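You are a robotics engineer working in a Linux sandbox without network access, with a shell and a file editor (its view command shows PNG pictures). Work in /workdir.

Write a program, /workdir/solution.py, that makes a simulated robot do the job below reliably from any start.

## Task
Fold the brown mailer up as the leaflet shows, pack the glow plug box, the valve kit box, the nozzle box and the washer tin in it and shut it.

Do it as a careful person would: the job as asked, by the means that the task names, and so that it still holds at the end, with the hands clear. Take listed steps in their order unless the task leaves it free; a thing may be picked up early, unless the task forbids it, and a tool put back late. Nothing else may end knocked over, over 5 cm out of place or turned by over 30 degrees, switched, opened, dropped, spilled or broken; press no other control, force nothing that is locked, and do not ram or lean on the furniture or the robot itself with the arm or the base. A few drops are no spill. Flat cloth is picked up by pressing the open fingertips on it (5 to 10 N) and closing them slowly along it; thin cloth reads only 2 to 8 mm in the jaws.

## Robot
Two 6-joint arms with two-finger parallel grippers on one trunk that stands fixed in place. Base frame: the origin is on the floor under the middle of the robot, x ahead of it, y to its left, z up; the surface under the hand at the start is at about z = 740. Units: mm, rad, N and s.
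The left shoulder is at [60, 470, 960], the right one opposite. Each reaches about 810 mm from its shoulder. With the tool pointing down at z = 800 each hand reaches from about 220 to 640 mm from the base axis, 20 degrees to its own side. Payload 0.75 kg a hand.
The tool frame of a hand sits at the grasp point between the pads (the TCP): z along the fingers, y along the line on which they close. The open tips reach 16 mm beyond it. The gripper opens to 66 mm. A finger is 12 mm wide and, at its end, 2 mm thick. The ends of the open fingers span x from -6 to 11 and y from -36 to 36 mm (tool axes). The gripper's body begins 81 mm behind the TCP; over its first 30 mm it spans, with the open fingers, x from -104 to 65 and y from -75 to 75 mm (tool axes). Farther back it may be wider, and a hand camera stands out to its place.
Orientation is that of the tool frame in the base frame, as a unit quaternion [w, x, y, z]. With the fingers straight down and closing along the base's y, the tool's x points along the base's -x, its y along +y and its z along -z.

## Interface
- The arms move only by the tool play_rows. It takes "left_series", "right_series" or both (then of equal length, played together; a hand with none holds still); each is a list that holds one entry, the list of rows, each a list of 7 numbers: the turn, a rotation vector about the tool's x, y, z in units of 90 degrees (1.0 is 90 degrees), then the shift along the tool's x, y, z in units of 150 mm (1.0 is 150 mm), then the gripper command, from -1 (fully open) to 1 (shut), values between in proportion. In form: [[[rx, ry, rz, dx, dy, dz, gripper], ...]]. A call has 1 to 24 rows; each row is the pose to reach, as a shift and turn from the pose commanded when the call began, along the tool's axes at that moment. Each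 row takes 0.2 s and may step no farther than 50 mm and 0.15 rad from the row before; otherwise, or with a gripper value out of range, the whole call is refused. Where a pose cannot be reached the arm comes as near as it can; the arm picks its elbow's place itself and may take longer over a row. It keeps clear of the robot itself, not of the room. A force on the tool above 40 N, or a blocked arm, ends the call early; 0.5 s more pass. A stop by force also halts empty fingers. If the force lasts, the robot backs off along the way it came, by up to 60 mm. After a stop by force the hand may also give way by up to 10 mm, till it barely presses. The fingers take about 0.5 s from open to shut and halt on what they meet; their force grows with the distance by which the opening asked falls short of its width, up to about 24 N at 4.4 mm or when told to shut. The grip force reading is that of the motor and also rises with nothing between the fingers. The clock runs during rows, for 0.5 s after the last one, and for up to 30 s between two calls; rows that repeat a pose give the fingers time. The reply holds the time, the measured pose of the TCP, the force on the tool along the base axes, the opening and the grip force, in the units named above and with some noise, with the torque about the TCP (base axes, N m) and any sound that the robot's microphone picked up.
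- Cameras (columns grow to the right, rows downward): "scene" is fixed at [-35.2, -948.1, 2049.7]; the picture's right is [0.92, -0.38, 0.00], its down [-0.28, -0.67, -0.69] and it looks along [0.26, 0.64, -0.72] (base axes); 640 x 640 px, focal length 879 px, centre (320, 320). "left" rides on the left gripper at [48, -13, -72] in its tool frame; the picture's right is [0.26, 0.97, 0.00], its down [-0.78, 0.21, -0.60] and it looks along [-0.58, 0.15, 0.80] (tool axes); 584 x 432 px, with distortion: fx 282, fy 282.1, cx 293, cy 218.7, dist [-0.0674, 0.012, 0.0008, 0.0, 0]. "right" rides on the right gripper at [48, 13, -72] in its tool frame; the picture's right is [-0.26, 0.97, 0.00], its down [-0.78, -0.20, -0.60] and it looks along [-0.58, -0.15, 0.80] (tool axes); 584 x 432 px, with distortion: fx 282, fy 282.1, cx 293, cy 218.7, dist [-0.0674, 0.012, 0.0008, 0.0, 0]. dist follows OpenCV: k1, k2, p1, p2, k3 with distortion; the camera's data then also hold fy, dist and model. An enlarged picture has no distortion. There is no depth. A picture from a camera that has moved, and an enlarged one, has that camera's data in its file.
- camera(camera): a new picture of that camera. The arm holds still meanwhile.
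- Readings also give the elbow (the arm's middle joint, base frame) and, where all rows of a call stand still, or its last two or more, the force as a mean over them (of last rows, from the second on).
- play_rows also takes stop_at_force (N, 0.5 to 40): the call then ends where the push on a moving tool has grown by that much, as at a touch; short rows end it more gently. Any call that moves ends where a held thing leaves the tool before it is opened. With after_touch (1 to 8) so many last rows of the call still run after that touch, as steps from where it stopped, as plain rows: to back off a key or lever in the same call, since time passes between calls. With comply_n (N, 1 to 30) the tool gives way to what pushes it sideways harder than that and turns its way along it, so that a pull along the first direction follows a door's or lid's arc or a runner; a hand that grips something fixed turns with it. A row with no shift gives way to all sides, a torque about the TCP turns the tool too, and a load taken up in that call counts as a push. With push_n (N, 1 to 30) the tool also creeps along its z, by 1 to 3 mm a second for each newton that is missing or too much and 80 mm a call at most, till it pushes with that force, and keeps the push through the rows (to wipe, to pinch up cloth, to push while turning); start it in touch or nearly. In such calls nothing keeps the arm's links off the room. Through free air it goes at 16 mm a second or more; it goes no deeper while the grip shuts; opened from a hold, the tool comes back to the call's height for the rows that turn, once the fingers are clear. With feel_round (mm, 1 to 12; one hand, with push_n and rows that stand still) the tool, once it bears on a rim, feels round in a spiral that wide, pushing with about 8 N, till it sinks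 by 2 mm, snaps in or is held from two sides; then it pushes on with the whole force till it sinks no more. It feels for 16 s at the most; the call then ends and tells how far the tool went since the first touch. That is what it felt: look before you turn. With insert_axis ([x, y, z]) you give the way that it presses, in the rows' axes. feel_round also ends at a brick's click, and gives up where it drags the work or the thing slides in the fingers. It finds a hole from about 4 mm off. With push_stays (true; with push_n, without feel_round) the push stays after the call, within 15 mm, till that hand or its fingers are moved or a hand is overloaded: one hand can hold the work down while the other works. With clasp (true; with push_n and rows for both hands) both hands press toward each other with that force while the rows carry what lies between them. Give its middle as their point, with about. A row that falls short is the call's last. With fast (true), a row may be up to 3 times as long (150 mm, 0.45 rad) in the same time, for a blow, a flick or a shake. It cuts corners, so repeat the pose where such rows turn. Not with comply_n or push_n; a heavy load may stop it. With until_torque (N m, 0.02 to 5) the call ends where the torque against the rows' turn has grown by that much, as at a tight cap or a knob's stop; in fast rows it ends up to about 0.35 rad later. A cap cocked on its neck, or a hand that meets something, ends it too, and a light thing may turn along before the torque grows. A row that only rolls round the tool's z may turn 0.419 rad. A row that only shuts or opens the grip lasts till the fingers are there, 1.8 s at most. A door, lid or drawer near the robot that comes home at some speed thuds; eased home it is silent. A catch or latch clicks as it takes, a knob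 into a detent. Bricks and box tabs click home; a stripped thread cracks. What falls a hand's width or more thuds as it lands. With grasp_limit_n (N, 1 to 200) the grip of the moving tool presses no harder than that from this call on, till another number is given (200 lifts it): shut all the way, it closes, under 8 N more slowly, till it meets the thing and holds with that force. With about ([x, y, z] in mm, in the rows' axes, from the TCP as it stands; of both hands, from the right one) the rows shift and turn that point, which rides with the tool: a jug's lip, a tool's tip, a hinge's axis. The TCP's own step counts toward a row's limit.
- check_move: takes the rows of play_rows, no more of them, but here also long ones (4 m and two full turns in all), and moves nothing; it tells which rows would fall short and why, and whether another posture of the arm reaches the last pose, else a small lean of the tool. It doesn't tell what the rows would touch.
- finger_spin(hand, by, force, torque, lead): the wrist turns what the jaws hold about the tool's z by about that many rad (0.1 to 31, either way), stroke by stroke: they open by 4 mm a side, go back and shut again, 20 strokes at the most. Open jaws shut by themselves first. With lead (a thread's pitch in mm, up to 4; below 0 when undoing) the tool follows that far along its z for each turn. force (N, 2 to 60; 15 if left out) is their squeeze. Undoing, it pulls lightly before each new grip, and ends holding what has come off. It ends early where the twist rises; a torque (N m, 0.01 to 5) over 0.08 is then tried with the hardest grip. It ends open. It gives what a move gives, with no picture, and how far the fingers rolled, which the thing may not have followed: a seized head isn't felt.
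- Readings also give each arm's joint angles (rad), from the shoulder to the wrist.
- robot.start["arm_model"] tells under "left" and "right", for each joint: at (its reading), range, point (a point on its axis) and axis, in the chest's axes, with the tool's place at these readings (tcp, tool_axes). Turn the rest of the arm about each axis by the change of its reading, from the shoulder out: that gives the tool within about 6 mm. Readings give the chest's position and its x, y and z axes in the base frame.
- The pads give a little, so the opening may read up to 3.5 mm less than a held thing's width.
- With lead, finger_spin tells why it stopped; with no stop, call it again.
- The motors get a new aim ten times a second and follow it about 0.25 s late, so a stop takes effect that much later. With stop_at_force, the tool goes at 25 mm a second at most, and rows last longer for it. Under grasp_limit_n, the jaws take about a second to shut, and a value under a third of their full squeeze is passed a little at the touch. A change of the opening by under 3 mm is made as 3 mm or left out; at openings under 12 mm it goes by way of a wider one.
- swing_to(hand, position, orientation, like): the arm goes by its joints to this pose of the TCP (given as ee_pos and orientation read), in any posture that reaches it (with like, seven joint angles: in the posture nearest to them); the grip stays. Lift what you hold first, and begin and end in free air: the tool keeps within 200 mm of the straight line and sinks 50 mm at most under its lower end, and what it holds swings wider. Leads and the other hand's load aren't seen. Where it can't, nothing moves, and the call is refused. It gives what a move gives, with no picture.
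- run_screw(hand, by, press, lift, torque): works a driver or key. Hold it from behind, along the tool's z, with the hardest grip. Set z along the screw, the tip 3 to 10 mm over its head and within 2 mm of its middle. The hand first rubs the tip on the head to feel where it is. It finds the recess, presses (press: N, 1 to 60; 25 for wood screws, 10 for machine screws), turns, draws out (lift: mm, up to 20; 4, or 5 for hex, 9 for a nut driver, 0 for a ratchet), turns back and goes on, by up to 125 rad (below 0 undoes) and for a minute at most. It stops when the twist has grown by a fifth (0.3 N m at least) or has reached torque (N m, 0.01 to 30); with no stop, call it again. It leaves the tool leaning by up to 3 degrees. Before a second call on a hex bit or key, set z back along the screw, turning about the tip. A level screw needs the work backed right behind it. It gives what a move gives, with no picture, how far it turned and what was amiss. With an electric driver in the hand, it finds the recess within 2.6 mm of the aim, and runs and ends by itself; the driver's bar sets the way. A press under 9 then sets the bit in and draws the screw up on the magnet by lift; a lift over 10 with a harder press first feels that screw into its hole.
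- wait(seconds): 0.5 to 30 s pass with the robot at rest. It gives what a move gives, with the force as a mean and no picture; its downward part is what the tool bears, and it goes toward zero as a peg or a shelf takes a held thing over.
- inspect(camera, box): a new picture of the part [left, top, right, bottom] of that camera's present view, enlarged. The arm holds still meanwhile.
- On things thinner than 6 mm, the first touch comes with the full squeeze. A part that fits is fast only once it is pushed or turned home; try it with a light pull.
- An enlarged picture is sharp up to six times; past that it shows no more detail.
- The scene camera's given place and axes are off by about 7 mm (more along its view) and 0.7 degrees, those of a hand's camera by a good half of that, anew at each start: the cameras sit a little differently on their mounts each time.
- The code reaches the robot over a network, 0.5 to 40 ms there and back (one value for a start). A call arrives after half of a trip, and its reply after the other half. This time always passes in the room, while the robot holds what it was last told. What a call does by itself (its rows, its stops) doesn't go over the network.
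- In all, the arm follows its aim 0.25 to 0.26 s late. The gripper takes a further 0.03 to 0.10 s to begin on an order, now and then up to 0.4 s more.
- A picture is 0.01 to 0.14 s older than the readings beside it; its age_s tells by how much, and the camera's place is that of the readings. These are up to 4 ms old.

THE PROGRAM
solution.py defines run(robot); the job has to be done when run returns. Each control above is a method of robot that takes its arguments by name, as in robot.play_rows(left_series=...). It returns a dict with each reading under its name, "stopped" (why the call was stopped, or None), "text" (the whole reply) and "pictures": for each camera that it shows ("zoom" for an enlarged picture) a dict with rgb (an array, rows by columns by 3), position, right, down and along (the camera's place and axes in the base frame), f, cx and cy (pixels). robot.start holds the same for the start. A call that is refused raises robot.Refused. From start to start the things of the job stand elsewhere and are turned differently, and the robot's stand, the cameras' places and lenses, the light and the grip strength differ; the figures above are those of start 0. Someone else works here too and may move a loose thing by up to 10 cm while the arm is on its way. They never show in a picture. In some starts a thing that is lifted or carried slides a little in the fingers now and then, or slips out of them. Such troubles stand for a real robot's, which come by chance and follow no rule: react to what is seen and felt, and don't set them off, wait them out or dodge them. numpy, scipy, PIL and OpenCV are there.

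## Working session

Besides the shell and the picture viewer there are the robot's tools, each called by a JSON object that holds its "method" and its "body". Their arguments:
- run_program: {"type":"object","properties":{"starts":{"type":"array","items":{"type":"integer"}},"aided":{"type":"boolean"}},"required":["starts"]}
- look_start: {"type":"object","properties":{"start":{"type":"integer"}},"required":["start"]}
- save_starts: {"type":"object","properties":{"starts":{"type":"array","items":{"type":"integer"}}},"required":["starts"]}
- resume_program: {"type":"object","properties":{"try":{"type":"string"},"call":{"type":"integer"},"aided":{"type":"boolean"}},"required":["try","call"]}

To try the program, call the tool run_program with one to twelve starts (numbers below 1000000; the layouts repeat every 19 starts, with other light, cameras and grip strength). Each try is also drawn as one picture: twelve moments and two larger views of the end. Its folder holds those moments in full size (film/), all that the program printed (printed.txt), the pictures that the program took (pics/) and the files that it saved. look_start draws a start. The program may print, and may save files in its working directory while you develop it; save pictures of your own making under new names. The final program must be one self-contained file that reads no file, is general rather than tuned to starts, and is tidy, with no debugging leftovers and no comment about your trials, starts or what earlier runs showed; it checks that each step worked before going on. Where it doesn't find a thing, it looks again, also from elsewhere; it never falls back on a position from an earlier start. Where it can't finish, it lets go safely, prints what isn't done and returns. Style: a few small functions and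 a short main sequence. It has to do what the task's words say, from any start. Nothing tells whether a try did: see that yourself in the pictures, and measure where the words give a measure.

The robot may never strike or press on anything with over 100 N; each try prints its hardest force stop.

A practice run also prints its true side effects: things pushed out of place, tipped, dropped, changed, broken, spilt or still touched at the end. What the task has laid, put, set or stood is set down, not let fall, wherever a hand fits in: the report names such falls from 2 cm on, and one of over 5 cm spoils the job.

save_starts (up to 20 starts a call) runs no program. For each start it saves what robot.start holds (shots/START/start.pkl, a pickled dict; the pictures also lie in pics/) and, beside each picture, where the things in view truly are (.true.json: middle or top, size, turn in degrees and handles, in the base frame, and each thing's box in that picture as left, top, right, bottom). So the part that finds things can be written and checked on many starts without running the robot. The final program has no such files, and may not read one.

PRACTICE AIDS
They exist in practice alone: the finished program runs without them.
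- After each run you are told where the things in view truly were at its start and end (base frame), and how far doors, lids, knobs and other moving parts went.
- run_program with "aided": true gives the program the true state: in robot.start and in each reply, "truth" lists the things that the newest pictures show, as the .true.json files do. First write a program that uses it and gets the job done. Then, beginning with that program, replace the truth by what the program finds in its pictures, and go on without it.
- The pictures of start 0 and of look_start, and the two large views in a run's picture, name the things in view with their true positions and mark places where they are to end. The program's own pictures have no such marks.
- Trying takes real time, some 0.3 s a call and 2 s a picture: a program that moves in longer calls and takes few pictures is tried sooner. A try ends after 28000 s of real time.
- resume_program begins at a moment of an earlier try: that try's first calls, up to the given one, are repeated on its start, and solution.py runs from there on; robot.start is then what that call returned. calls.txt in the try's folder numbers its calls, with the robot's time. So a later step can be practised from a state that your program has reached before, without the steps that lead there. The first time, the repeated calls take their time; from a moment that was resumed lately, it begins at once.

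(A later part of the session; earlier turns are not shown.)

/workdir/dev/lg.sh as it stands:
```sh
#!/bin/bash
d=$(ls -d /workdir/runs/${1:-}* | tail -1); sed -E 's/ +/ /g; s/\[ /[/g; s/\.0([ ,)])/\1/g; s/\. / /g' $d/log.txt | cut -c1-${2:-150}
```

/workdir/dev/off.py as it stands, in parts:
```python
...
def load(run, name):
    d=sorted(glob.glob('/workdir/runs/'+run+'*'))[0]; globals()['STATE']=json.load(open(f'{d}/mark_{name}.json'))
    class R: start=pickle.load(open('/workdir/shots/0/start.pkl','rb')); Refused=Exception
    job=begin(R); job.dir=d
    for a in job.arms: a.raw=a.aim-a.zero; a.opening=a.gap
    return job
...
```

```bash
cd /workdir/dev; cat items.py pack.py lid.py dbg.py m17.py m7.py
```

```text
class Thing:
    """A thing to pack: its size and hue, where it enters the box and ends (x, y), its turn there and the hand's roll."""

    def __init__(self, name, size, hue, entry, end, turned, roll):
        self.name, self.size, self.hue, self.round = name, vec(*size), hue, size[0] == size[1]
        self.entry, self.end, self.turned, self.roll = entry, end, turned, roll
        self.p, self.bearing, self.checked = None, 0.0, False

    def rim(self, bearing):
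        """Points round its outline, from its middle."""
        ring = WAYS if self.round else vec((1, 1), (1, -1), (-1, 1), (-1, -1))
        return ring * self.size[:2] / 2 @ Rz(bearing)[:2, :2].T


WAYS = np.array([Rz(a)[:2, 0] for a in range(0, 360, 10)])
THINGS = (("glow plug box", (104, 22, 20), (195, 255), (12, 0), (12, 0), 90, -24),
          ("washer tin", (43, 43, 18), (-25, 16), (-22, -4), (4, -4), 0, 0),
          ("nozzle box", (58, 26, 20), (36, 72), (-13, -52), (-13, -52), 0, -10),
          ("valve kit box", (62, 36, 18), (85, 175), (-12, 48), (-12, 48), 0, 10))


def match(thing, hull, eye):
    """Lays a thing's silhouette on an outline in the plane of its top: the miss, its middle and its bearing."""
    rims = np.array([thing.rim(bearing) for bearing in range(0, 180, 180 if thing.round else 2)])
    middles, reach = np.tile(hull.mean(0), (len(rims), 1)), (hull @ WAYS.T).max(0)
    for _ in range(3):
        top = rims + middles[:, None]
        foot = eye[:2] + (top - eye[:2]) * eye[2] / (eye[2] + thing.size[2])
        miss = reach - (np.hstack([top, foot]) @ WAYS.T).max(1)
        middles = middles + 2 * miss @ WAYS / len(WAYS)
    miss = miss.std(1) + np.abs(miss.mean(1) + 1) / 3
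    return miss.min(), *middles[miss.argmin()], 2.0 * miss.argmin()


def spot(view, thing, near, half, floor=BOARD):
    """Finds a thing by its colour and outline round a place, on the board or else lower down, and notes where it is."""
    uv, found = view.chart(near, half, 1, floor + thing.size[2]), [(2.5,)]
    hue, colour, light = cv2.cvtColor(sample(view.rgb - 8, uv), cv2.COLOR_RGB2HSV).transpose(2, 0, 1)
    fitting = ((hue - thing.hue[0]) % 360 < np.ptp(thing.hue)) & (light > 25) & (sample(view.free, uv) > 0.5)
    glare = (colour < 0.13) & (light > 200)
    for least, more in product(np.arange(0.13, 0.75, 0.08), (False, glare)):
        mask = cv2.morphologyEx((fitting & (colour > least) | more).astype("u1"), cv2.MORPH_CLOSE, np.ones((7, 7)))
        for contour in cv2.findContours(mask, cv2.RETR_LIST, cv2.CHAIN_APPROX_SIMPLE)[0]:
            hull = cv2.convexHull(contour)
            if cv2.contourArea(contour, True) < 0 and 0.55 < cv2.contourArea(hull) / thing.size[:2].prod() < 2.8:
                found.append(match(thing, hull[:, 0, ::-1] + vec(*near[:2]) - half, view.p - (floor + thing.size[2]) * UP))
    miss, *place = min(found); LAST[:] = sorted(round(float(f[0]), 1) for f in found)[:3]
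    if place:
        thing.p, thing.bearing = vec(*place[:2], floor + thing.size[2] / 2), place[2]
        around = sample(view.red, view.project(thing.p + np.c_[WAYS * (thing.size[:2] / 2 + 14), WAYS[:, 0] * 0] @ Rz(thing.bearing).T))
        if floor == BOARD and (around < 0).mean() > 0.6:
            return spot(view, thing, thing.p, 110, TABLE)
    return bool(place)


def hover(job, target, side):
    """Takes the camera that gets there best over a place, a little to one side, and gives its picture."""
    def best(arm):
        p = job.station(arm, target, HANDS, 260)
        q, room = arm.solve(p, HANDS)
        aside = np.linalg.norm((p + HANDS @ arm.mount[0] - target - side)[:, :2], axis=1)
        cost = strain(q, room) + aside / 50 + np.linalg.norm(q - arm.aim, axis=1) / 6 + crowding(job, arm, p, HANDS, 66, job.mailer, (), 30, False)
        return cost.min(), arm, q[cost.argmin()]

    _, arm, q = min(map(best, job.arms), key=lambda found: found[0]); log('hover', arm.name, round(_, 1))
    make_room(job, arm)
    go(job, arm, q)
    return job.picture(arm)


def make_room(job, arm):
    other = job.right if arm is job.left else job.left
    if np.linalg.norm(other.pose[0] - REST * (1, other.side, 1)) > 30:
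        park(job, other)


def find(job, thing):
    """Looks for a thing where it was last seen, then all over the table."""
    places = [vec(430, y, BOARD) for y in (-110, -280, 60)] + [job.mailer.p]
    for k, place in enumerate([thing.p] * (thing.p is not None) + places * 2):
        view = hover(job, place, Rz(140 * k) @ vec(-80, 0, 0))
        seen = [other for other in job.things if spot(view, other, place, 250)]; log('find', *['%s %s %d' % (t.name[:4], t.p, t.bearing) for t in seen])
        if thing in seen:
            return
    raise Failed(f"the {thing.name} was not found")


def inside(job, thing):
    rim = (np.c_[thing.rim(thing.bearing), 0 * thing.rim(0)[:, 0]] + thing.p - job.mailer.p) @ job.mailer.R
    return (np.abs(rim[:, :2]) < (58, 86)).all()


def ease(job, arm, poses, gap, raised):
    """The cost of the easiest of some poses (own cost, position, axes, option) that are reached from straight above, and its option."""
    own, p, R = (np.array([pose[k] for pose in poses]) for k in range(3))
    cost = own + np.max([strain(*arm.solve(p + up * UP, R)) for up in (0, 85)], 0)
    cost += crowding(job, arm, p + raised * UP, R, gap, job.mailer, (), 2, False)
    return cost.min(), poses[cost.argmin()][3]


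def clearings(job):
    """Level, free places that both hands reach: on the bare table, or where a packed thing stood."""
    P = np.array(list(product(range(280, 440, 20), range(-80, 121, 20), [TABLE])))
    P = [*P[np.minimum(job.bench.read(job.bench.clear, P), job.bench.support(P)) > 55], *job.vacated]
    taken = np.vstack([cloud(job.mailer, NAMES)] + [thing.p for thing in job.things if thing.p is not None])
    return [p for p in P if np.linalg.norm((taken - p)[:, :2], axis=1).min() > 85]


def transfer(job, thing):
    """Sets a thing in the box or, where no hand reaches both, on a clearing between the hands. Tells whether it is in the box."""
    def pick(pitch, spin, roll, up=0):
        R = Rz(thing.bearing + spin) @ Rx(roll) @ Ry(pitch) @ DOWN
        return thing.p + (3 - abs(roll) / 5) * R[:, 2] + up * UP, R

    def put(pitch, spin, place, up=0, at=thing.entry):
        roll = thing.roll * (place is None)
        A = job.mailer.R @ Rz(thing.turned) @ Rx(roll) if place is None else np.eye(3)
        p, R = job.mailer.at(*at, 3) if place is None else place, A @ Rz(spin) @ Ry(pitch) @ DOWN
        return p + np.abs(A[2]) @ thing.size / 2 * UP + up * A[:, 2] + 3 * R[:, 2], R

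    def detour(place):
        far = lambda p: np.linalg.norm((p - job.left.points[1])[:2])
        return 0 if place is None else 3 + max(0, far(place) - 540) / 25 + 9 * (far(place) > far(thing.p) - 20)

    def plan(arm, pitch, places):
        spins = range(0, 360, 20 if thing.round else 180)
        a, grip = ease(job, arm, [(abs(r) / 15, *pick(pitch, s, r), (pitch, s, r)) for s in spins for r in (0, -11, 11, -22, 22)], wide, 20)
        b, goal = ease(job, arm, [(detour(p), *put(pitch, s, p, 0, thing.end), (pitch, s, p)) for p in places for s in (spins if p is None else range(0, 360, 20))],
                       thing.size[1] + 5, 20 * (places[0] is not None))
        return a + b + abs(pitch) / 40, arm, grip, goal

    def holds():
        return abs(arm.opening - thing.size[1] + 1) < 6

    wide, others = min(66, thing.size[1] + 24), clearings(job)
    cost, arm, grip, goal = min((plan(arm, pitch, places) for arm in job.arms for pitch in (0, -12, 12, -24, 24, -36, 36, -48, 48)
                                 for places in ([None], others) if places), key=lambda found: found[0])
    log('transfer', thing.name, round(cost, 1), arm.name, grip, goal)
    if cost > 12:
        raise Failed(f"the {thing.name} is out of reach")
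    make_room(job, arm)
    (p, R), before, bearing = pick(*grip), thing.p, thing.bearing
    go(job, arm, arm.solve(p + R @ vec(20, 0, -45) + 25 * UP, R)[0])
    if not (spot(job.picture(arm), thing, before, 110) or thing.checked or FAKE(job)):
        log('nospot', LAST); find(job, thing)
        thing.checked = np.linalg.norm(thing.p - before) < 8
        return False
    thing.checked = False
    thing.bearing = bearing + (thing.bearing - bearing + 90) % 180 - 90; log('close', LAST[0], thing.p - before, thing.bearing - bearing)
    if np.linalg.norm(thing.p - before) > 25 or abs(thing.bearing - bearing) > 15:
        return False
    job.move(arm, (*pick(*grip, 30), wide), pick(*grip, 12), pick(*grip), step=20, rest=1)
    job.move(arm, (None, None, 0), rest=8, grasp_limit_n=9); show(job, 'grip', arm)
    job.move(arm, pick(*grip, 10), pick(*grip, 85))
    if holds():
        go(job, arm, arm.solve(*put(*goal, 80))[0], True)
    if holds() and goal[2] is None and not look(job, arm):
        go(job, arm, arm.solve(*pick(*grip, 85))[0], True)
        goal = (grip[0], thing.bearing + grip[1], thing.p - thing.size[2] / 2 * UP)
    if not holds():
        job.move(arm, (None, None, 66)); log('lost')
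        return find(job, thing)
    job.move(arm, put(*goal, 70), put(*goal, 20), put(*goal, 8), put(*goal, 2), put(*goal, 2, thing.end), put(*goal, -1, thing.end), step=15, rest=1); show(job, 'put', arm)
    job.move(arm, (None, None, thing.size[1] + 5), rest=2)
    job.move(arm, put(*goal, 25, thing.end), put(*goal, 85), step=15, grasp_limit_n=200)
    job.vacated.append(thing.p - thing.size[2] / 2 * UP)
    thing.p, thing.bearing = put(*goal, 3, thing.end)[0], goal[1] * (not thing.round)
    return goal[2] is None


def pack(job, thing):
    if thing.p is None:
        find(job, thing)
    for _ in range(7):
        job.bench.level(thing.p)
        if inside(job, thing) or transfer(job, thing):
            return job.things.remove(thing)
    raise Failed(f"the {thing.name} could not be put in the box")


def carry(job, target):
    """Slides and turns the mailer by its front wall."""
    d, angle = target.p - job.mailer.p, (target.bearing - job.mailer.bearing + 180) % 360 - 180
    twist(job, "front", [(abs(slant) / 40 + abs(v) / 80, 34, v, slant) for slant in (0, -15, 15) for v in (0, -30, 30)],
          {"turn": (0, angle, angle), "dx": (0, d[0], d[0]), "dy": (0, d[1], d[1])})


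def pinch(job, name, spot, course, slants, touched=()):
    """Bends a crease between the fingertips, which follow a spot on the panel and one on its parent, given by (u, v, the way back from the crease).

    A row of the course holds the lid's angle, the crease's angle, the jaws' slack, the hand's least tilt against the parent and its push."""
    def state(row):
        return job.mailer.bent({"lid": row[0], name: row[1]})

    def pose(row, pitch, lag, flip, out=0):
        (crease, bent), flat = state(row).frame(name), state((row[0], 0)).frame(name)[1]
        tip = bent @ vec(*spot[:2], -1.5)
        x, _, z = tip @ flat + vec(spot[2], 0, 1.5)
        tilt = max(np.radians(row[3] + lag), np.arctan2(z, x))
        axes, gap = flat @ Ry(-np.degrees(tilt)) @ Rx(pitch), min(66, (z / np.sin(tilt) if tilt > 0.3 else np.hypot(x, z)) + row[2])
        return crease + tip - axes @ vec(gap / 2, 0, out + abs(pitch) / 12), axes @ Rz(90 * flip), gap, -row[4] * UP

    def build(*option):
        return [pose(course[0], *option, 50)] + [pose(row, *option) for row in course], [job.mailer, *map(state, course)]

    option, like = choose(job, job.arm, build, [(abs(pitch) / 50 + lag / 50, pitch, lag, flip) for pitch, lag in slants for flip in (1, -1)], ["lid", name, *touched])
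    arrive(job, job.arm, like)
    job.move(job.arm, pose(course[0], *option), step=15)
    for part in np.array_split(np.vstack([np.linspace(a, b, 5)[1:] for a, b in zip(course, course[1:])]), PARTS[1]):
        job.move(job.arm, *[pose(row, *option) for row in part], step=8); dbg(job, 'pinch')


def fold_wing(job, name):
    s, lid = 1 if name[-1] == "L" else -1, job.mailer.angles["lid"]
    if job.mailer.angles[name] < 55:
        grips = [(abs(slant - 45) / 30, 33, 3 * s, -slant * s) for slant in range(15, 76, 10)]
        twist(job, name, grips, {name: (job.mailer.angles[name], 126, 66)}, ["lid"])
    course = [(job.mailer.angles[name] - 6, 8), (95, 4), (130, 0), (168, 0), *[(168, 0)] * 3, (130, 3), (96, 12)]
    pinch(job, name, (32, 6 * s, 32), [(lid, angle, slack, 55, 0) for angle, slack in course], product(range(-60, 61, 15), (0, 17, 33)))
    withdraw(job, job.arm, 70)
    return 96


def fold_flap(job, name):
    if job.mailer.angles[name] < 30:
        grips = [(abs(slant) / 40 + abs(v) / 60, 30, v, slant) for slant in range(-30, 31, 15) for v in (0, -20, 20)]
        twist(job, name, grips, {name: (job.mailer.angles[name], 16, 71, 36), "lid": (job.mailer.angles["lid"], 9, 9, 1)}, ["lid"])
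    flap, lid = job.mailer.angles[name], job.mailer.angles["lid"]
    sweep(job, name, [(0, 38, 0)], {name: (flap - 10, 60, 85, 118), "lid": (lid, 7, 10, 10)}, 0.25, ["lid"], 0.5)
    return 62


def shut(job):
    """Pinches the ridge between lid and flap, which steers the flap in behind the front wall; then the rear finger presses the lid home."""
    lid, flap = job.mailer.angles["lid"], job.mailer.angles["flap"]
    course = [(lid - 2, flap - 4, 10, 0), (lid + 10, 80, 5, 0), (42, 78, 0, 0), (52, 108, -1, 0), (62, 113, -1, 0), (70, 108, -1, 0),
              (74, 75, 0, 0), (81, 40, 0, 0), (90, 0, 0, 0), *[(91, -6, 0, 12)] * 3]
    pinch(job, "flap", (28, 0, 34), [(lid, flap, slack, 90 - lid - push / 3, push) for lid, flap, slack, push in course], product(range(-30, 31, 10), [0]), ["front"])
    let_go(job, job.arm)
    job.mailer = job.mailer.bent({"lid": 90, "flap": 90})


import json, base64, zlib, pickle
np.set_printoptions(precision=1, suppress=True, linewidth=200)
def log(*a):
    with open('log.txt', 'a') as f: print(*a, file=f)
ABBR = lambda n: ''.join(w[0] for w in n.replace('brown mailer ', '').split()).upper()
JOBS = [None]
class Spy:
    def __init__(s, robot, n): s.robot, s.n, s.start, s.Refused, s.T, s.scene, s.line = robot, n, robot.start, robot.Refused, {}, None, ''
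    def __getattr__(s, name):
        def call(**k):
            try: r = getattr(s.robot, name)(**k)
            except s.Refused as e:
                log('  REFUSED', name, e); raise
            s.n += 1; s.last = r
            if 'scene' in r.get('pictures', {}): s.scene = r['pictures']['scene']
            extra = [l for l in r['text'].split('\n') if l and not l.startswith(('left_', 'right_', 'chest', 'clock', 'left joints', 'right joints', 'stops so'))]
            if (extra or r['stopped']) and name not in ('camera', 'inspect'): log('  TXT', s.n, r.get('clock'), extra, r['stopped'])
            if r.get('truth'):
                T = {t['name']: t for t in r['truth']}; s.T.update(T); b = T.get('brown mailer')
                line = ' '.join('%s=%.0f' % (ABBR(n), t['now']) for n, t in sorted(T.items()) if 'now' in t and abs(t['now']) > .5) + ' ' + str(b and (*b['centre'], b['yaw']+90, b['tilt']))
                new = {ABBR(n): t['now'] for n, t in s.T.items() if 'now' in t}; old = s.line or {}
                if b: new.update(x=b['centre'][0], y=b['centre'][1], z=b['centre'][2], yaw=b['yaw']+90, tilt=b['tilt'])
                for k in ('nozzle box', 'valve kit box', 'glow plug box', 'washer tin'):
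                    if k in T: new.update({k[:2]+'x': T[k]['centre'][0], k[:2]+'y': T[k]['centre'][1], k[:2]+'z': T[k]['centre'][2], k[:2]+'t': T[k]['tilt']})
                ch = {k: v for k, v in new.items() if abs(v - old.get(k, 0)) > (2.5 if v > 20 else 1.5)}
                if ch: log('   #%d' % s.n, ' '.join('%s=%.0f' % kv for kv in ch.items()))
                s.line = {**old, **ch}
            return r
        return call
def cam(job, c=None): job.robot.camera(camera=c or job.arm.name)
def zoom(job, P, size):
    s = job.robot
    if s.scene is None: s.camera(camera='scene')
    c = s.scene; d = np.asarray(P, float)-c['position']; z = d@c['along']
    u, v = c['cx']+c['f']*(d@c['right'])/z, c['cy']+c['f']*(d@c['down'])/z; w = size/2*c['f']/z
    u = np.clip(u, w, 640-w); v = np.clip(v, w, 640-w)
    s.inspect(camera='scene', box=[int(u-w), int(v-w), int(u+w), int(v+w)])
def show(job, tag='', arm=None):
    arm = arm or job.arm; m = job.mailer; p, R = arm.pose; pa, Ra = arm.chain(arm.aim)[:2]; r = arm.reply; h = R[:, 1]*arm.opening/2
    log(tag, r['clock'], 'tips', m.R.T@(p+h-m.at(0, 0)), m.R.T@(p-h-m.at(0, 0)), 'err', m.R.T@(p-pa), 'F', m.R.T@np.array(r.get(arm.name+'_mean force', r[arm.name+'_wrist_force'])), 'T', m.R.T@np.array(r[arm.name+'_torque'])*10, 'op', arm.opening, r[arm.name+'_finger_force'])
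def overlay(view, m, tag):
    im = np.ascontiguousarray(view.picture['rgb'][..., ::-1]); im = (255*(im/255.)**.8).astype('u1')
    idx, ok = view.matched
    for (u, v), o in zip(view.project(m.rim(view.p)[0][idx]), ok): cv2.circle(im, (int(u*16), int(v*16)), 14, (255, 255, 0) if o else (0, 0, 255), -1, cv2.LINE_AA, 4)
    cv2.imwrite('ov_%s.jpg' % tag, im)
def plain(o):
    if isinstance(o, Bench): return {'B': base64.b64encode(zlib.compress(pickle.dumps({k: np.round(v).astype('i2') if np.ndim(v) == 2 else v for k, v in vars(o).items()}))).decode()}
    if isinstance(o, Thing): return {'TH': plain(vars(o))}
    if isinstance(o, np.ndarray): return {'@': o.tolist()}
    if isinstance(o, tuple): return {'()': [plain(x) for x in o]}
    if isinstance(o, list): return [plain(x) for x in o]
    if isinstance(o, dict): return {k: plain(v) for k, v in o.items()}
    return o.item() if isinstance(o, np.generic) else o
def unplain(o):
    if isinstance(o, list): return [unplain(x) for x in o]
    if not isinstance(o, dict): return o
    if 'TH' in o:
        d = unplain(o['TH']); t = Thing(*[r for r in THINGS if r[0] == d['name']][0]); t.p, t.bearing = d['p'], d['bearing']; return t
    if 'B' in o:
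        b = Bench.__new__(Bench); vars(b).update(pickle.loads(zlib.decompress(base64.b64decode(o['B'])))); return b
    return np.array(o['@']) if '@' in o else tuple(unplain(x) for x in o['()']) if '()' in o else {k: unplain(v) for k, v in o.items()}
ARMKEYS = 'offset q0 limits points axes R0 p0 zero lean load cmd aim gap mount lens wrist links'.split()
def mark(job, name, quiet=False):
    st = dict(n=job.robot.n, arms=[{k: getattr(a, k) for k in ARMKEYS} for a in job.arms], place=(job.mailer.p, job.mailer.R), angles=job.mailer.angles, arm=job.arm.name,
              more={k: v for k, v in vars(job).items() if k not in ('robot', 'left', 'right', 'arms', 'arm', 'mailer', 'heard')})
    json.dump(plain(st), open('mark_%s.json' % name, 'w')); log('@%s' % name) if quiet else log('== mark', name, job.robot.n, job.robot.last.get('clock'))
def begin(robot):
    st = unplain(globals().get('STATE'))
    spy = Spy(robot, st['n'] if st else 0); spy.last = robot.start
    if not st:
        JOBS[0] = Job(spy); return JOBS[0]
    job = JOBS[0] = Job.__new__(Job); job.robot, job.heard, job.arms, job.locked = spy, '', [], []
    for name, d in zip(('left', 'right'), st['arms']):
        a = Arm.__new__(Arm); a.name, a.side = name, 1 if name == 'left' else -1; a.offset = np.zeros(3); a.halted = False; vars(a).update(d)
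        if 'links' not in d:
            t, _, _, (_, s, e, _, w, _) = a.chain(np.zeros(6)); u = e-s; a.wrist, a.links = t-w, (np.linalg.norm(u), np.linalg.norm(w-e), np.arctan2(u[0], u[2]))
        a.read(robot.start); job.arms.append(a)
    spy.start = {**robot.start, 'pictures': {h: robot.start.get('pictures', {}).get(h) or spy.camera(camera=h)['pictures'][h] for h in ('left', 'right')}} if 'ake' not in str(type(robot)) else robot.start
    job.left, job.right = job.arms; job.arm = getattr(job, st['arm']); job.mailer = Mailer(*st['place'], st['angles']); vars(job).update(st['more'])
    return job
TRUE = {'front': 'front wall', 'back': 'back wall', 'lid': 'lid', 'flap': 'tuck flap'}
for s_, w_ in (('L', 'left'), ('R', 'right')):
    TRUE.update({k+s_: w_+' '+v for k, v in {'front ear': 'front ear', 'back ear': 'back ear', 'wing': 'lid wing', 'outer': 'outer wall', 'top': 'wall top', 'inner': 'inner wall'}.items()})
def truth(job):
    for k, v in TRUE.items():
        t = job.robot.T.get('brown mailer '+v)
        if t: job.mailer.angles[k] = t['now']
DEBUG = []
def dbg(job, tag):
    if tag in DEBUG: show(job, tag)
    if tag+'!' in DEBUG: show(job, tag); cam(job)
PARTS = [2, 8]
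QMIN = [0.7]
def T(job, *names): return {n: job.robot.T.get('brown mailer ' + TRUE[n], {}).get('now') for n in names}
FAKE = lambda job: 'ake' in str(type(job.robot.robot))
CLEAR = []
def why(job, arm, w, m, touched):
    c = crowding(job, arm, *w[:3], m, touched); names = ['room', 'floor', 'rival']
    names += [min(NAMES, key=lambda n: off_body(*w[:2], cloud(m, [n]))), min(set(NAMES) - set(touched), key=lambda n: off_fingers(*w[:3], cloud(m, [n]))) + '/f']
    return '%s=%.1f' % (names[np.argmin(CLEAR)], c) if c > .3 else ''
def explain(job, arm, build, options, touched):
    for o in options:
        ways, ms = build(*o); out = []
        for w, m in zip(ways, ms):
            q, room = arm.solve(*w[:2]); s = strain(q, room); jump = len(out) and np.abs(q - q_).max() > 1.3; q_ = q; out.append('JUMP' * int(jump) + ('%.1f%s' % (s, q) if s > .9 else '') + why(job, arm, w, m, touched))
        log('  why', o, out)
def draw_bench(job, path='bench.png'):
    b = job.bench; im = np.dstack([np.where(b.clear < 0, b.height * 2, 0), np.where(b.clear > 0, 80 + b.clear / 2, 0), 150 * (b.board > 0) + 100 * (b.support(np.indices(b.clear.shape).transpose(1, 2, 0) * 4 + b.corner) < 0)]).clip(0, 255).astype('u1')
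    for i, j in ((job.mailer.rim(UP * 1e5)[0][:, :2] - b.corner) / 4).round().astype(int): im[i, j] = 255
    cv2.imwrite(path, im[::-1, ::-1])
def leaning(job, R):
    z = -job.mailer.R.T @ R[:, 2]; lean, toward = np.degrees(np.arccos(np.clip(z[2], -1, 1))), np.degrees(np.arctan2(z[1], z[0]))
    x = turn(Rz(toward) @ vec(0, -np.radians(lean), 0)) @ job.mailer.R.T @ R[:, 0]
    return int(round(lean)), int(round(toward)), int(round(np.degrees(np.arctan2(x[1], x[0]))))
SCAN = []
LAST = []
def run(robot):
    job = begin(robot); L, Rt = job.arms; PARTS[:] = 5, 4
    survey(job, L, 'flap')
    job.mailer.angles['flap'] = fold_flap(job, 'flap'); survey(job, L, 'lid', 'flap')
    mark(job, 'flap'); zoom(job, job.mailer.at(0, 0, 70), 300); PARTS[1] = 11; DEBUG[:] = ['pinch!']
    shut(job); park(job, L); job.robot.wait(seconds=3); zoom(job, job.mailer.at(0, 0, 50), 300); mark(job, 'shut')
def run(robot):
    job = begin(robot); L, Rt = job.arms; m = job.mailer
    hold(job, job.mailer.at(0, -160, 3)); show(job, 'hold', Rt); mark(job, 'held')
    e = 'back earL'; S = lambda *rows: dict(zip(('back', e), zip(*rows))); PARTS[0] = 4
    twist(job, e, [(abs(s + 37) / 20, 18, v, s) for s in (-30, -35, -40, -45, -50) for v in (0, -6)], S((0, 56), (25, 56), (50, 50), (70, 40), (92, 30), (44, 30)), ['back', 'wingL'])
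    cam(job); mark(job, 'tw1')
    twist(job, e, [(abs(s + 55) / 20, u, v, s) for s in (-45, -50, -55, -60) for u in (24, 30) for v in (2, -3)], S((44, 30), (60, 15), (80, 0), (100, 0), (118, 0), (134, 0), (69, 10)), ['back', 'wingL'])
    cam(job); mark(job, 'tw'); zoom(job, job.mailer.at(30, 30, 40), 450)
```

```bash
cd /workdir/dev; ls ../runs/082*/pics | grep png | tr '\n' ' '; ./lg.sh 082 170 | tail -50; cat pm.py
```

```text
773_left.png 774_right.png 776_left.png 778_left.png 780_left.png 782_left.png 784_left.png 795_left.png 796_scene.png 797_zoom.png 799_left.png 802_left.png 804_left.png 807_left.png 809_left.png 811_left.png 813_left.png 815_left.png 817_left.png 819_left.png 821_left.png 823_left.png 827_zoom.png look 0.62 247 [-2.2 2.8 -4.8] 0.2
@687
go [0 0.] 0 22
 #689 LBE=90
gauge flap 45 15.1 33.6
look 0.54 282 [7.2 -2 2.7] 0.9
thread 0.09 [(0, 28, 36, -144), (0, 28, 16, -144), (0, 28, 16, -144), (0, 28, 16, -144), (0, 28, 16, -144), (0, 28, 16, -144), (0, 28, 16, -144), (0, 28, 16, -144)]
clearance 47 0.01
@689
go [0 0.] 0 16
look 0.37 67 [-1.7 -0.4 0.3] -0.8
 #693 L=3
 #694 TF=44 L=8
 #695 TF=50 L=10
 #696 TF=71
 #697 TF=102 L=5
 #699 TF=54 L=1
@700
go [0 0.] 0 16
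gauge lid 0 53.3 1.2
gauge flap 66 17.9 54.3
look 0.68 355 [-3.5 -0.7 -1 ] -0.9
== mark flap 702 None
choose 0 [0, 0, 1]
@704
go [0.1 -0 ] 0.1 18
look 0.83 62 [-1.5 0.1 -2 ] 0.2
 #708 TF=69 L=9
pinch 1515.4 tips [44.6 0.5 167.9] [10.6 0.3 167.7] err [2.7 0.4 3.3] F [6.4 -6.5 1.7] T [0.8 1.5 -1 ] op 34 0.1
 #710 TF=75 L=39
pinch 1517.8 tips [-1.6 0.2 127.6] [-38.8 0.2 127.4] err [1.8 0.2 2.6] F [1.4 0.8 5.5] T [1 0.1 -1.4] op 37.2 0.4
 TXT 712 1519.9 ['stopped in row 5 (left hand): the held thing left the tool; the commanded pose is now the measured one'] stopped in row 5 (left hand): the held thing le
 #712 TF=87 L=52 RFE=90 x=414 nox=417 vax=370 glx=443 wax=404
 #713 TF=80 x=418 nox=421 vax=374 glx=446 wax=408
pinch 1521.4 tips [-1.8 -3.7 111.5] [-40.6 -3.8 105.2] err [-0.3 -3.7 7 ] F [-4.2 4.1 3.8] T [0.2 0.6 0.5] op 39.3 0.1
 #715 L=60 x=424 nox=428 vax=380 vay=259 glx=452 wax=414
pinch 1522.8 tips [-7.8 -5.4 102.7] [-41.8 -5.8 89.4] err [1 -5.6 8.6] F [-0.1 -0.9 4.1] T [1.5 1.3 -0.3] op 36.5 0.4
 #717 TF=77 L=66
pinch 1524.1 tips [-12.6 -5.5 94.4] [-45 -5.8 77.5] err [1.3 -5.6 9.8] F [-0.4 -1.6 3.8] T [1 0.6 0.2] op 36.5 0.2
 #719 TF=62
pinch 1525.5 tips [-8.9 -6 91.7] [-57.6 -6.3 75.6] err [5 -6.1 10.8] F [-1.4 1 -1.9] T [1.1 -0.9 1 ] op 51.3 0.9
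 #721 TF=54 L=72
pinch 1526.8 tips [-9.9 -6.8 83.5] [-68.7 -7.2 73.4] err [5.9 -6.9 10.9] F [-2.4 6.7 3.3] T [-0.7 -1.6 -0.1] op 59.7 0.8
 #723 L=78
pinch 1528.1 tips [-11.5 -7 75 ] [-73.8 -6.9 74.2] err [5.3 -6.9 13.5] F [-5.5 8.9 9.3] T [1.2 -3 1.7] op 62.3 0.0
pinch 1529.6 tips [-11.6 -7 74.1] [-73.9 -6.9 74.9] err [5.1 -6.9 13.8] F [-3.7 4.5 17 ] T [3.9 -5.2 2 ] op 62.3 0.0
pinch 1530.9 tips [-11.7 -7 74.2] [-74 -6.8 75.2] err [5 -6.8 13.9] F [-2.9 4.2 16.7] T [4 -5.3 1.7] op 62.3 0.1
pinch 1532.2 tips [-11.7 -7 74.2] [-74 -6.8 75.2] err [5 -6.8 13.9] F [-2.8 3.9 16.5] T [4.2 -5 1.9] op 62.3 0.0
 #731 L=46
== mark shut 734 None
import sys,glob,cv2,numpy as np
d=sorted(glob.glob('/workdir/runs/'+(sys.argv[1] if sys.argv[1]!='last' else '')+'*'))[-1]
fs=sorted(glob.glob(d+'/pics/*.png')); cols=int(sys.argv[2]); s=float(sys.argv[3])
if len(sys.argv)>4: fs=[fs[int(i)] for i in sys.argv[4].split(',')] if sys.argv[4][-1].isdigit() else [f for f in fs if sys.argv[4] in f]
ims=[cv2.putText(cv2.resize(cv2.imread(f),(int(584*s),int((584 if 'zoom' in fs[0] else 432)*s)),interpolation=cv2.INTER_AREA),f.split('/')[-1][:-4],(3,14),0,.5,(0,255,255)) for f in fs]
while len(ims)%cols: ims.append(ims[0]*0)
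cv2.imwrite('/workdir/pics/m.png',np.vstack([np.hstack(ims[i:i+cols]) for i in range(0,len(ims),cols)])); print(len(fs))
```

```bash
cd /workdir/dev; python3 pm.py 082 3 0.8 7,9,10,11,12,13,14,17,22
```

```text
9
```

View /workdir/pics/m.png

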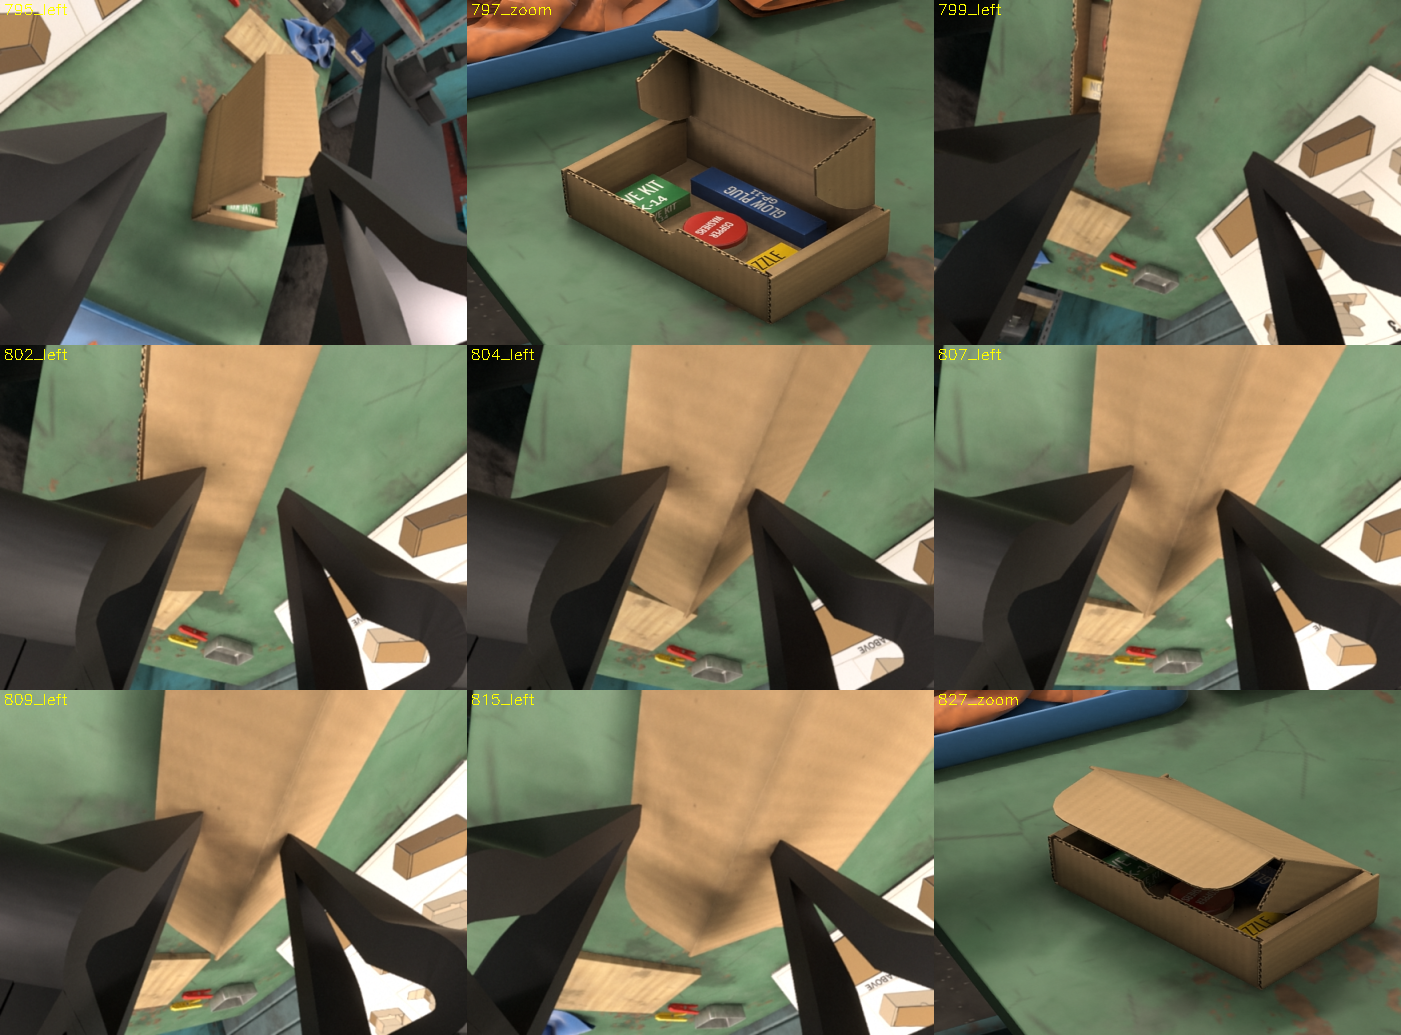

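```bash
cd /workdir/dev; ls ../runs/082*/ov_*; python3 ov.py 082 2 1.0; ./lg.sh 082 250 | head -12; cat fake.py
```

```text
../runs/082_start0/ov_683.jpg
../runs/082_start0/ov_685.jpg
../runs/082_start0/ov_687.jpg
../runs/082_start0/ov_689.jpg
../runs/082_start0/ov_691.jpg
../runs/082_start0/ov_702.jpg
../runs/082_start0/ov_706.jpg
7
 #680 TF=34 RLW=95 RWT=81 LWT=94 FW=90 RIW=98 LIW=86 ROW=90 BW=91 x=409 y=211 z=741 yaw=24 nox=411 noy=148 noz=753 vax=366 vay=256 vaz=752 glx=438 gly=225 glz=753 wax=400 way=205 waz=752
@681
go [0 0.] 0 13
 #683 LLW=94
gauge flap 39 1.8 33.6
look 0.59 207 [26.6 5.1 4.4] 3.6
@683
go [0 0.] 0 15
 #684 LOW=90
gauge flap 45 -0.1 33.6
look 0.64 188 [3 2.1 1.8] -1.0
@685
# dry run of solution.py against a kinematic stand-in that draws what the program believes
import sys,pickle,json,numpy as np,os,cv2,traceback
os.makedirs('/tmp/fk',exist_ok=True); os.chdir('/tmp/fk'); open('log.txt','w').close()
ns={}; exec(compile(open('/workdir/solution.py').read(),'/workdir/solution.py','exec'),ns)
from scipy.spatial.transform import Rotation as Rot
class Fake:
    class Refused(Exception): pass
    def __init__(s,n):
        s.start=pickle.load(open(f'/workdir/shots/{n}/start.pkl','rb')); s.things=json.load(open(f'/workdir/shots/{n}/pics/000_scene.true.json'))['things']
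        t=[t for t in s.things if t['name']=='brown mailer'][0]; s.place=(*t['centre'][:2],t['yaw']+90)
        s.r={k:v for k,v in s.start.items() if k!='pictures'}; s.A={h:ns['Arm'](h,s.start) for h in ('left','right')}; s.t=0; s.calls=0; s.pics=0; s.trail=[]
        st=ns['unplain'](ns.get('STATE'))
        if st:
            for h,d in zip(('left','right'),st['arms']): s.A[h].raw=d['aim']-d['zero']; s.set(h,*d['cmd']); s.r[h+'_opening']=d['gap']
            s.start.update(s.r)
    def set(s,h,p,R,q=None):
        a=s.A[h]; a.cmd=(p,R); q,m=a.solve(p+R@ns['TIP'],R,a.raw if q is None else q); a.raw=q
        job=ns['JOBS'][0]
        if job is not None:
            b=getattr(job,h)
            if not hasattr(b,'fix'): pass
        s.r[h+'_joint angles']=np.insert(q,2,0).tolist(); s.r[h+'_ee_pos']=p.tolist(); s.r[h+'_orientation']=np.roll(Rot.from_matrix(R).as_quat(),1).tolist()
    def rep(s):
        job=ns['JOBS'][0]; s.calls+=1; s.r['clock']=round(s.t,1); s.r['text']='clock'; s.r['stopped']=None
        for a in job.arms: p,R=a.chain(a.aim-a.zero)[:2]; p=p-a.offset; s.r[a.name+'_ee_pos']=(p-R@ns['TIP']).tolist(); s.r[a.name+'_orientation']=np.roll(Rot.from_matrix(R).as_quat(),1).tolist(); s.r[a.name+'_joint angles']=np.insert(a.aim-a.zero,2,0).tolist(); s.r[a.name+'_opening']=max(s.r[a.name+'_opening'],getattr(s,'least',2.5))
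        return dict(s.r)
    def play_rows(s,left_series=None,right_series=None,**k):
        for h,S in (('left',left_series),('right',right_series)):
            if S is None: continue
            p0,R0=s.A[h].cmd; pp,RR=p0,R0; n=len(S[0])
            for row in S[0]:
                p=p0+R0@np.array(row[3:6])*150; R=R0@Rot.from_rotvec(np.array(row[:3])*np.pi/2).as_matrix()
                assert np.linalg.norm(p-pp)<50*(3 if k.get('fast') else 1) and Rot.from_matrix(RR.T@R).magnitude()<.15*(3 if k.get('fast') else 1),('step',p-pp,Rot.from_matrix(RR.T@R).magnitude())
                pp,RR=p,R; s.r[h+'_opening']=33*(1-row[6])
            s.set(h,p,R)
        s.t+=.5+.2*n; return s.rep()
    def swing_to(s,hand,position,orientation,like=None):
        s.set(hand,np.array(position),Rot.from_quat(np.roll(orientation,-1)).as_matrix(),np.delete(like,2)); s.t+=2; return s.rep()
    def wait(s,seconds): s.t+=seconds; return s.rep()
    def camera(s,camera):
        job=ns['JOBS'][0]; pic=dict(s.start['pictures'][camera]); s.pics+=1
        if camera!='scene':
            a=getattr(job,camera); p,R=a.chain(a.raw)[:2]; p,R=p-a.offset+R@a.mount[0],R@a.mount[1]; pic.update(position=p.tolist(),right=R[:,0],down=R[:,1],along=R[:,2])
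            m=job.mailer if any(job.mailer.angles.values()) or ns.get('STATE') or np.linalg.norm(job.mailer.p[:2]-s.place[:2])>30 else ns['Mailer'](np.r_[s.place[:2],740],ns['Rz'](s.place[2]))
            v=ns['View'](pic,a.eye(a.q) if ns.get('STATE') or m is job.mailer else None); im=np.zeros_like(pic['rgb']); im[:]=(85,125,95); polys=[]
            for R,t,(_,_,_,o) in zip(*m.frames(),ns['PANELS'].values()):
                o=np.concatenate([np.linspace(a,b,8,endpoint=False) for a,b in zip(o,np.roll(o,-1,0))])
                z=1.5+1.5*np.sign(((v.p-t)@R)[2]-1.5); P=np.c_[o,np.full(len(o),z)]@R.T+t; polys.append((P[:,2].max()>746,-np.linalg.norm(P.mean(0)-v.p),v.project(P),.6+.4*abs(R[:,2]@[.3,.4,.87])))
            for _,_,uv,k in sorted(polys,key=lambda p:p[:2]): cv2.fillPoly(im,[(uv.clip(-2000,2000)*16).astype('i4')],(205*k,165*k,120*k),cv2.LINE_AA,4)
            pic['rgb']=im
        return dict(clock=s.t,text='',stopped=None,pictures={camera:pic})
    def inspect(s,camera,box): return dict(clock=s.t,text='',stopped=None,pictures={'zoom':s.start['pictures'][camera]})
for n in sys.argv[1:]:
    ns['JOBS'][0]=None; ns['fit_lens']=lambda *a:None; f=Fake(int(n))
    try: ns['run'](f); print('ok',n,f.calls,'calls',f.pics,'pics',round(f.t),'s')
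    except Exception as e: print(n,'FAILED',repr(e),[(f.name,f.lineno) for f in traceback.extract_tb(e.__traceback__)[1:]])
```

View /workdir/pics/m.png

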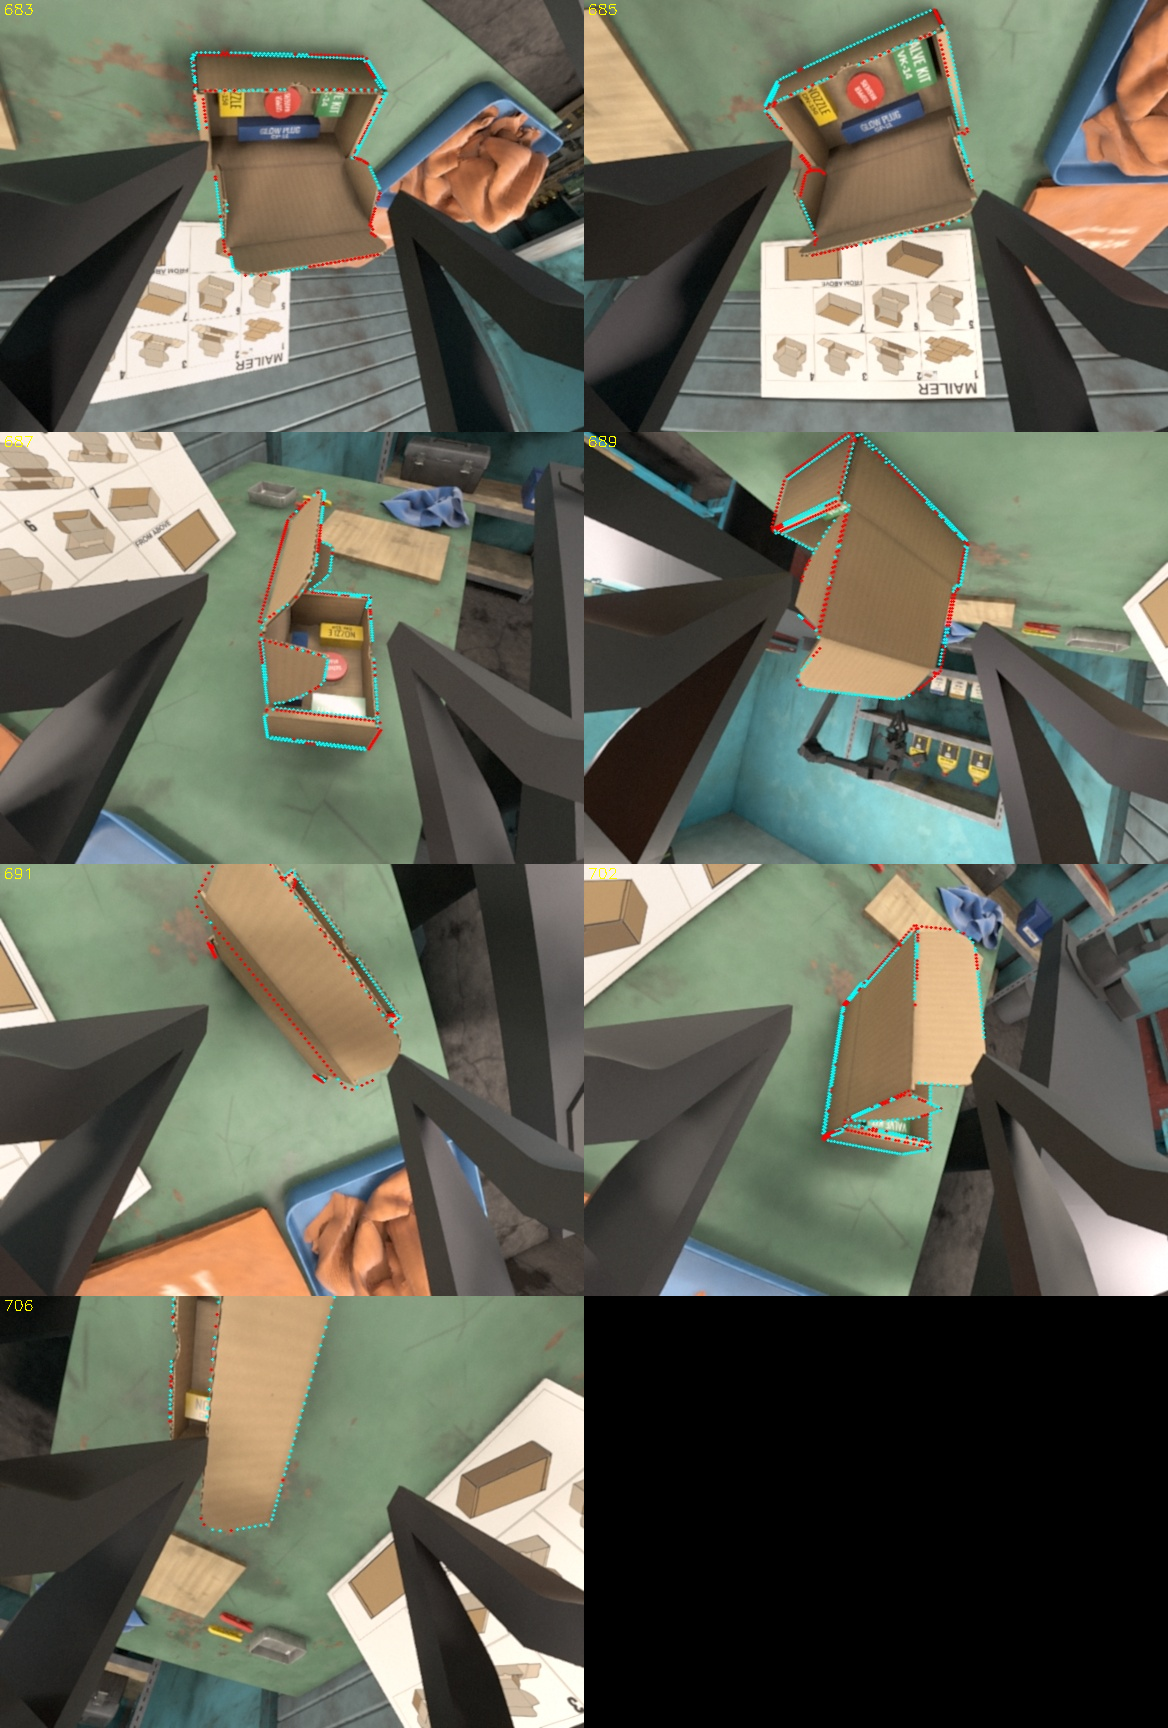

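```bash
cd /workdir/dev; cat off.py; python3 - <<'E'
import json,glob,numpy as np
np.set_printoptions(precision=1,suppress=True)
for r in ('078','079','080','082'):
  for f in sorted(glob.glob(f'/workdir/runs/{r}*/mark_[0-9]*.json'))[::(4 if r!='082' else 1)]:
    s=json.load(open(f)); p,R=[np.array(x['@']) for x in s['place']['()']]
    print(r,s['n'],p,np.degrees(R[2,:2]),{k:round(v) for k,v in s['angles'].items() if k in('lid','flap','wingL','wingR','back')})
E
python3 -c "
import json; t=json.load(open('/workdir/shots/0/pics/000_scene.true.json'))['things']
for x in t:
    if 'mailer' in x['name'] and ('right' not in x['name']): print(x)"; ls ../runs/082_start0/pics | head -8
```

```text
# offline: the program's parts with the state of a mark, and a run's pictures as views
import glob, json, pickle, os, sys
D='/workdir/dev/'
exec(''.join(open(D+f).read() for f in ('base.py','see.py','job.py','plan.py','fold.py','pack.py','dbg.py') if os.path.exists(D+f)))
log=print
def load(run, name):
    d=sorted(glob.glob('/workdir/runs/'+run+'*'))[0]; globals()['STATE']=json.load(open(f'{d}/mark_{name}.json'))
    class R: start=pickle.load(open('/workdir/shots/0/start.pkl','rb')); Refused=Exception
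    job=begin(R); job.dir=d
    for a in job.arms: a.raw=a.aim-a.zero; a.opening=a.gap
    return job
def shot(job, f, opening=66):
    pic=json.load(open(f[:-4]+'.json')); pic['rgb']=cv2.imread(f)[...,::-1]; view=View(pic)
    if 'left' in f or 'right' in f:
        arm=job.left if 'left' in f else job.right; R=view.R@arm.mount[1].T
        q=arm.solve(view.p-R@arm.mount[0]+arm.offset,R)[0]+arm.zero; view.p,view.R=arm.eye(q); view.hide_fingers(*arm.chain(q)[:2],opening)
    return view
def files(job, pat='*'): return [f for f in sorted(glob.glob(job.dir+'/pics/'+pat+'.png')) if '/000_' not in f]
078 469 [369.9 191.9 740. ] [0.2 0.7] {'back': 90, 'lid': 0, 'flap': 0, 'wingL': 0, 'wingR': 0}
078 485 [370.2 193.7 741.5] [-0.8  0.4] {'back': 90, 'lid': 0, 'flap': 0, 'wingL': 0, 'wingR': 0}
078 509 [370.2 193.7 741.5] [-0.8  0.4] {'back': 90, 'lid': 0, 'flap': 0, 'wingL': 0, 'wingR': 0}
078 531 [370.2 193.7 741.5] [-0.8  0.4] {'back': 90, 'lid': 0, 'flap': 0, 'wingL': 0, 'wingR': 0}
078 554 [370.2 193.7 741.5] [-0.8  0.4] {'back': 90, 'lid': 0, 'flap': 0, 'wingL': 0, 'wingR': 0}
078 577 [370.2 193.7 741.5] [-0.8  0.4] {'back': 90, 'lid': 0, 'flap': 0, 'wingL': 0, 'wingR': 0}
078 597 [376.9 196.4 741.6] [-1.3  0.4] {'back': 90, 'lid': 0, 'flap': 0, 'wingL': 95, 'wingR': 0}
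079 580 [370.2 193.7 741.5] [-0.8  0.4] {'back': 90, 'lid': 0, 'flap': 0, 'wingL': 0, 'wingR': 0}
079 611 [381.1 195.6 741.9] [-0.6 -0.3] {'back': 90, 'lid': 0, 'flap': 0, 'wingL': 97, 'wingR': 0}
080 642 [367.3 191.1 740.5] [-0.5 -0.2] {'back': 90, 'lid': 0, 'flap': 0, 'wingL': 98, 'wingR': 66}
080 679 [372.  192.3 740.5] [-0.5 -0.7] {'back': 90, 'lid': 0, 'flap': 42, 'wingL': 98, 'wingR': 98}
082 681 [372.  192.3 740.5] [-0.5 -0.7] {'back': 90, 'lid': 0, 'flap': 42, 'wingL': 98, 'wingR': 98}
082 683 [395.2 206.4 744.7] [-0.7 -0.2] {'back': 90, 'lid': 0, 'flap': 42, 'wingL': 92, 'wingR': 98}
082 685 [397.1 209.5 746.4] [-0.6  0.1] {'back': 90, 'lid': 0, 'flap': 44, 'wingL': 92, 'wingR': 99}
082 687 [394.  211.2 741.6] [0.6 0.4] {'back': 90, 'lid': 0, 'flap': 44, 'wingL': 93, 'wingR': 100}
082 689 [401.4 212.1 744.4] [ 0.5 -0. ] {'back': 90, 'lid': 0, 'flap': 44, 'wingL': 95, 'wingR': 100}
082 700 [401.4 212.1 744.4] [ 0.5 -0. ] {'back': 90, 'lid': 0, 'flap': 62, 'wingL': 95, 'wingR': 100}
082 704 [398.4 210.1 743.4] [ 0.8 -0.1] {'back': 90, 'lid': 0, 'flap': 61, 'wingL': 95, 'wingR': 99}
{'name': 'brown mailer', 'centre': [368.0, 226.0, 741.0], 'size': [186.0, 108.0, 3.0], 'yaw': -86.0, 'tilt': 0, 'foot_top_z': [740.0, 743.0], 'box': [242, 291, 327, 367]}
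{'name': 'brown mailer inside', 'top': [372.0, 227.0, 743.0], 'size': [142.0, 81.0], 'yaw': -86.0}
{'name': 'brown mailer front wall', 'centre': [285.0, 221.0, 741.0], 'moves': 'turns', 'axis': [-0.07, 1.0, 0.0], 'pivot': [314.0, 223.0, 741.0], 'now': 0.0, 'shut_open': [90.0, 0.0], 'box': [217, 308, 278, 377]}
{'name': 'brown mailer back wall', 'centre': [451.0, 232.0, 741.0], 'moves': 'turns', 'axis': [0.07, -1.0, 0.0], 'pivot': [421.0, 230.0, 741.0], 'now': -0.0, 'shut_open': [90.0, 0.0], 'box': [290, 283, 332, 346]}
{'name': 'brown mailer left front ear', 'centre': [279.0, 335.0, 741.0], 'handles': [[281.0, 353.0, 741.0]], 'moves': 'turns', 'axis': [1.0, 0.07, 0.0], 'pivot': [278.0, 311.0, 741.0], 'now': -0.0, 'shut_open': [90.0, 0.0], 'box': [215, 294, 241, 316]}
773_left.json
773_left.png
774_right.json
774_right.png
776_left.json
776_left.png
778_left.json
778_left.png
```

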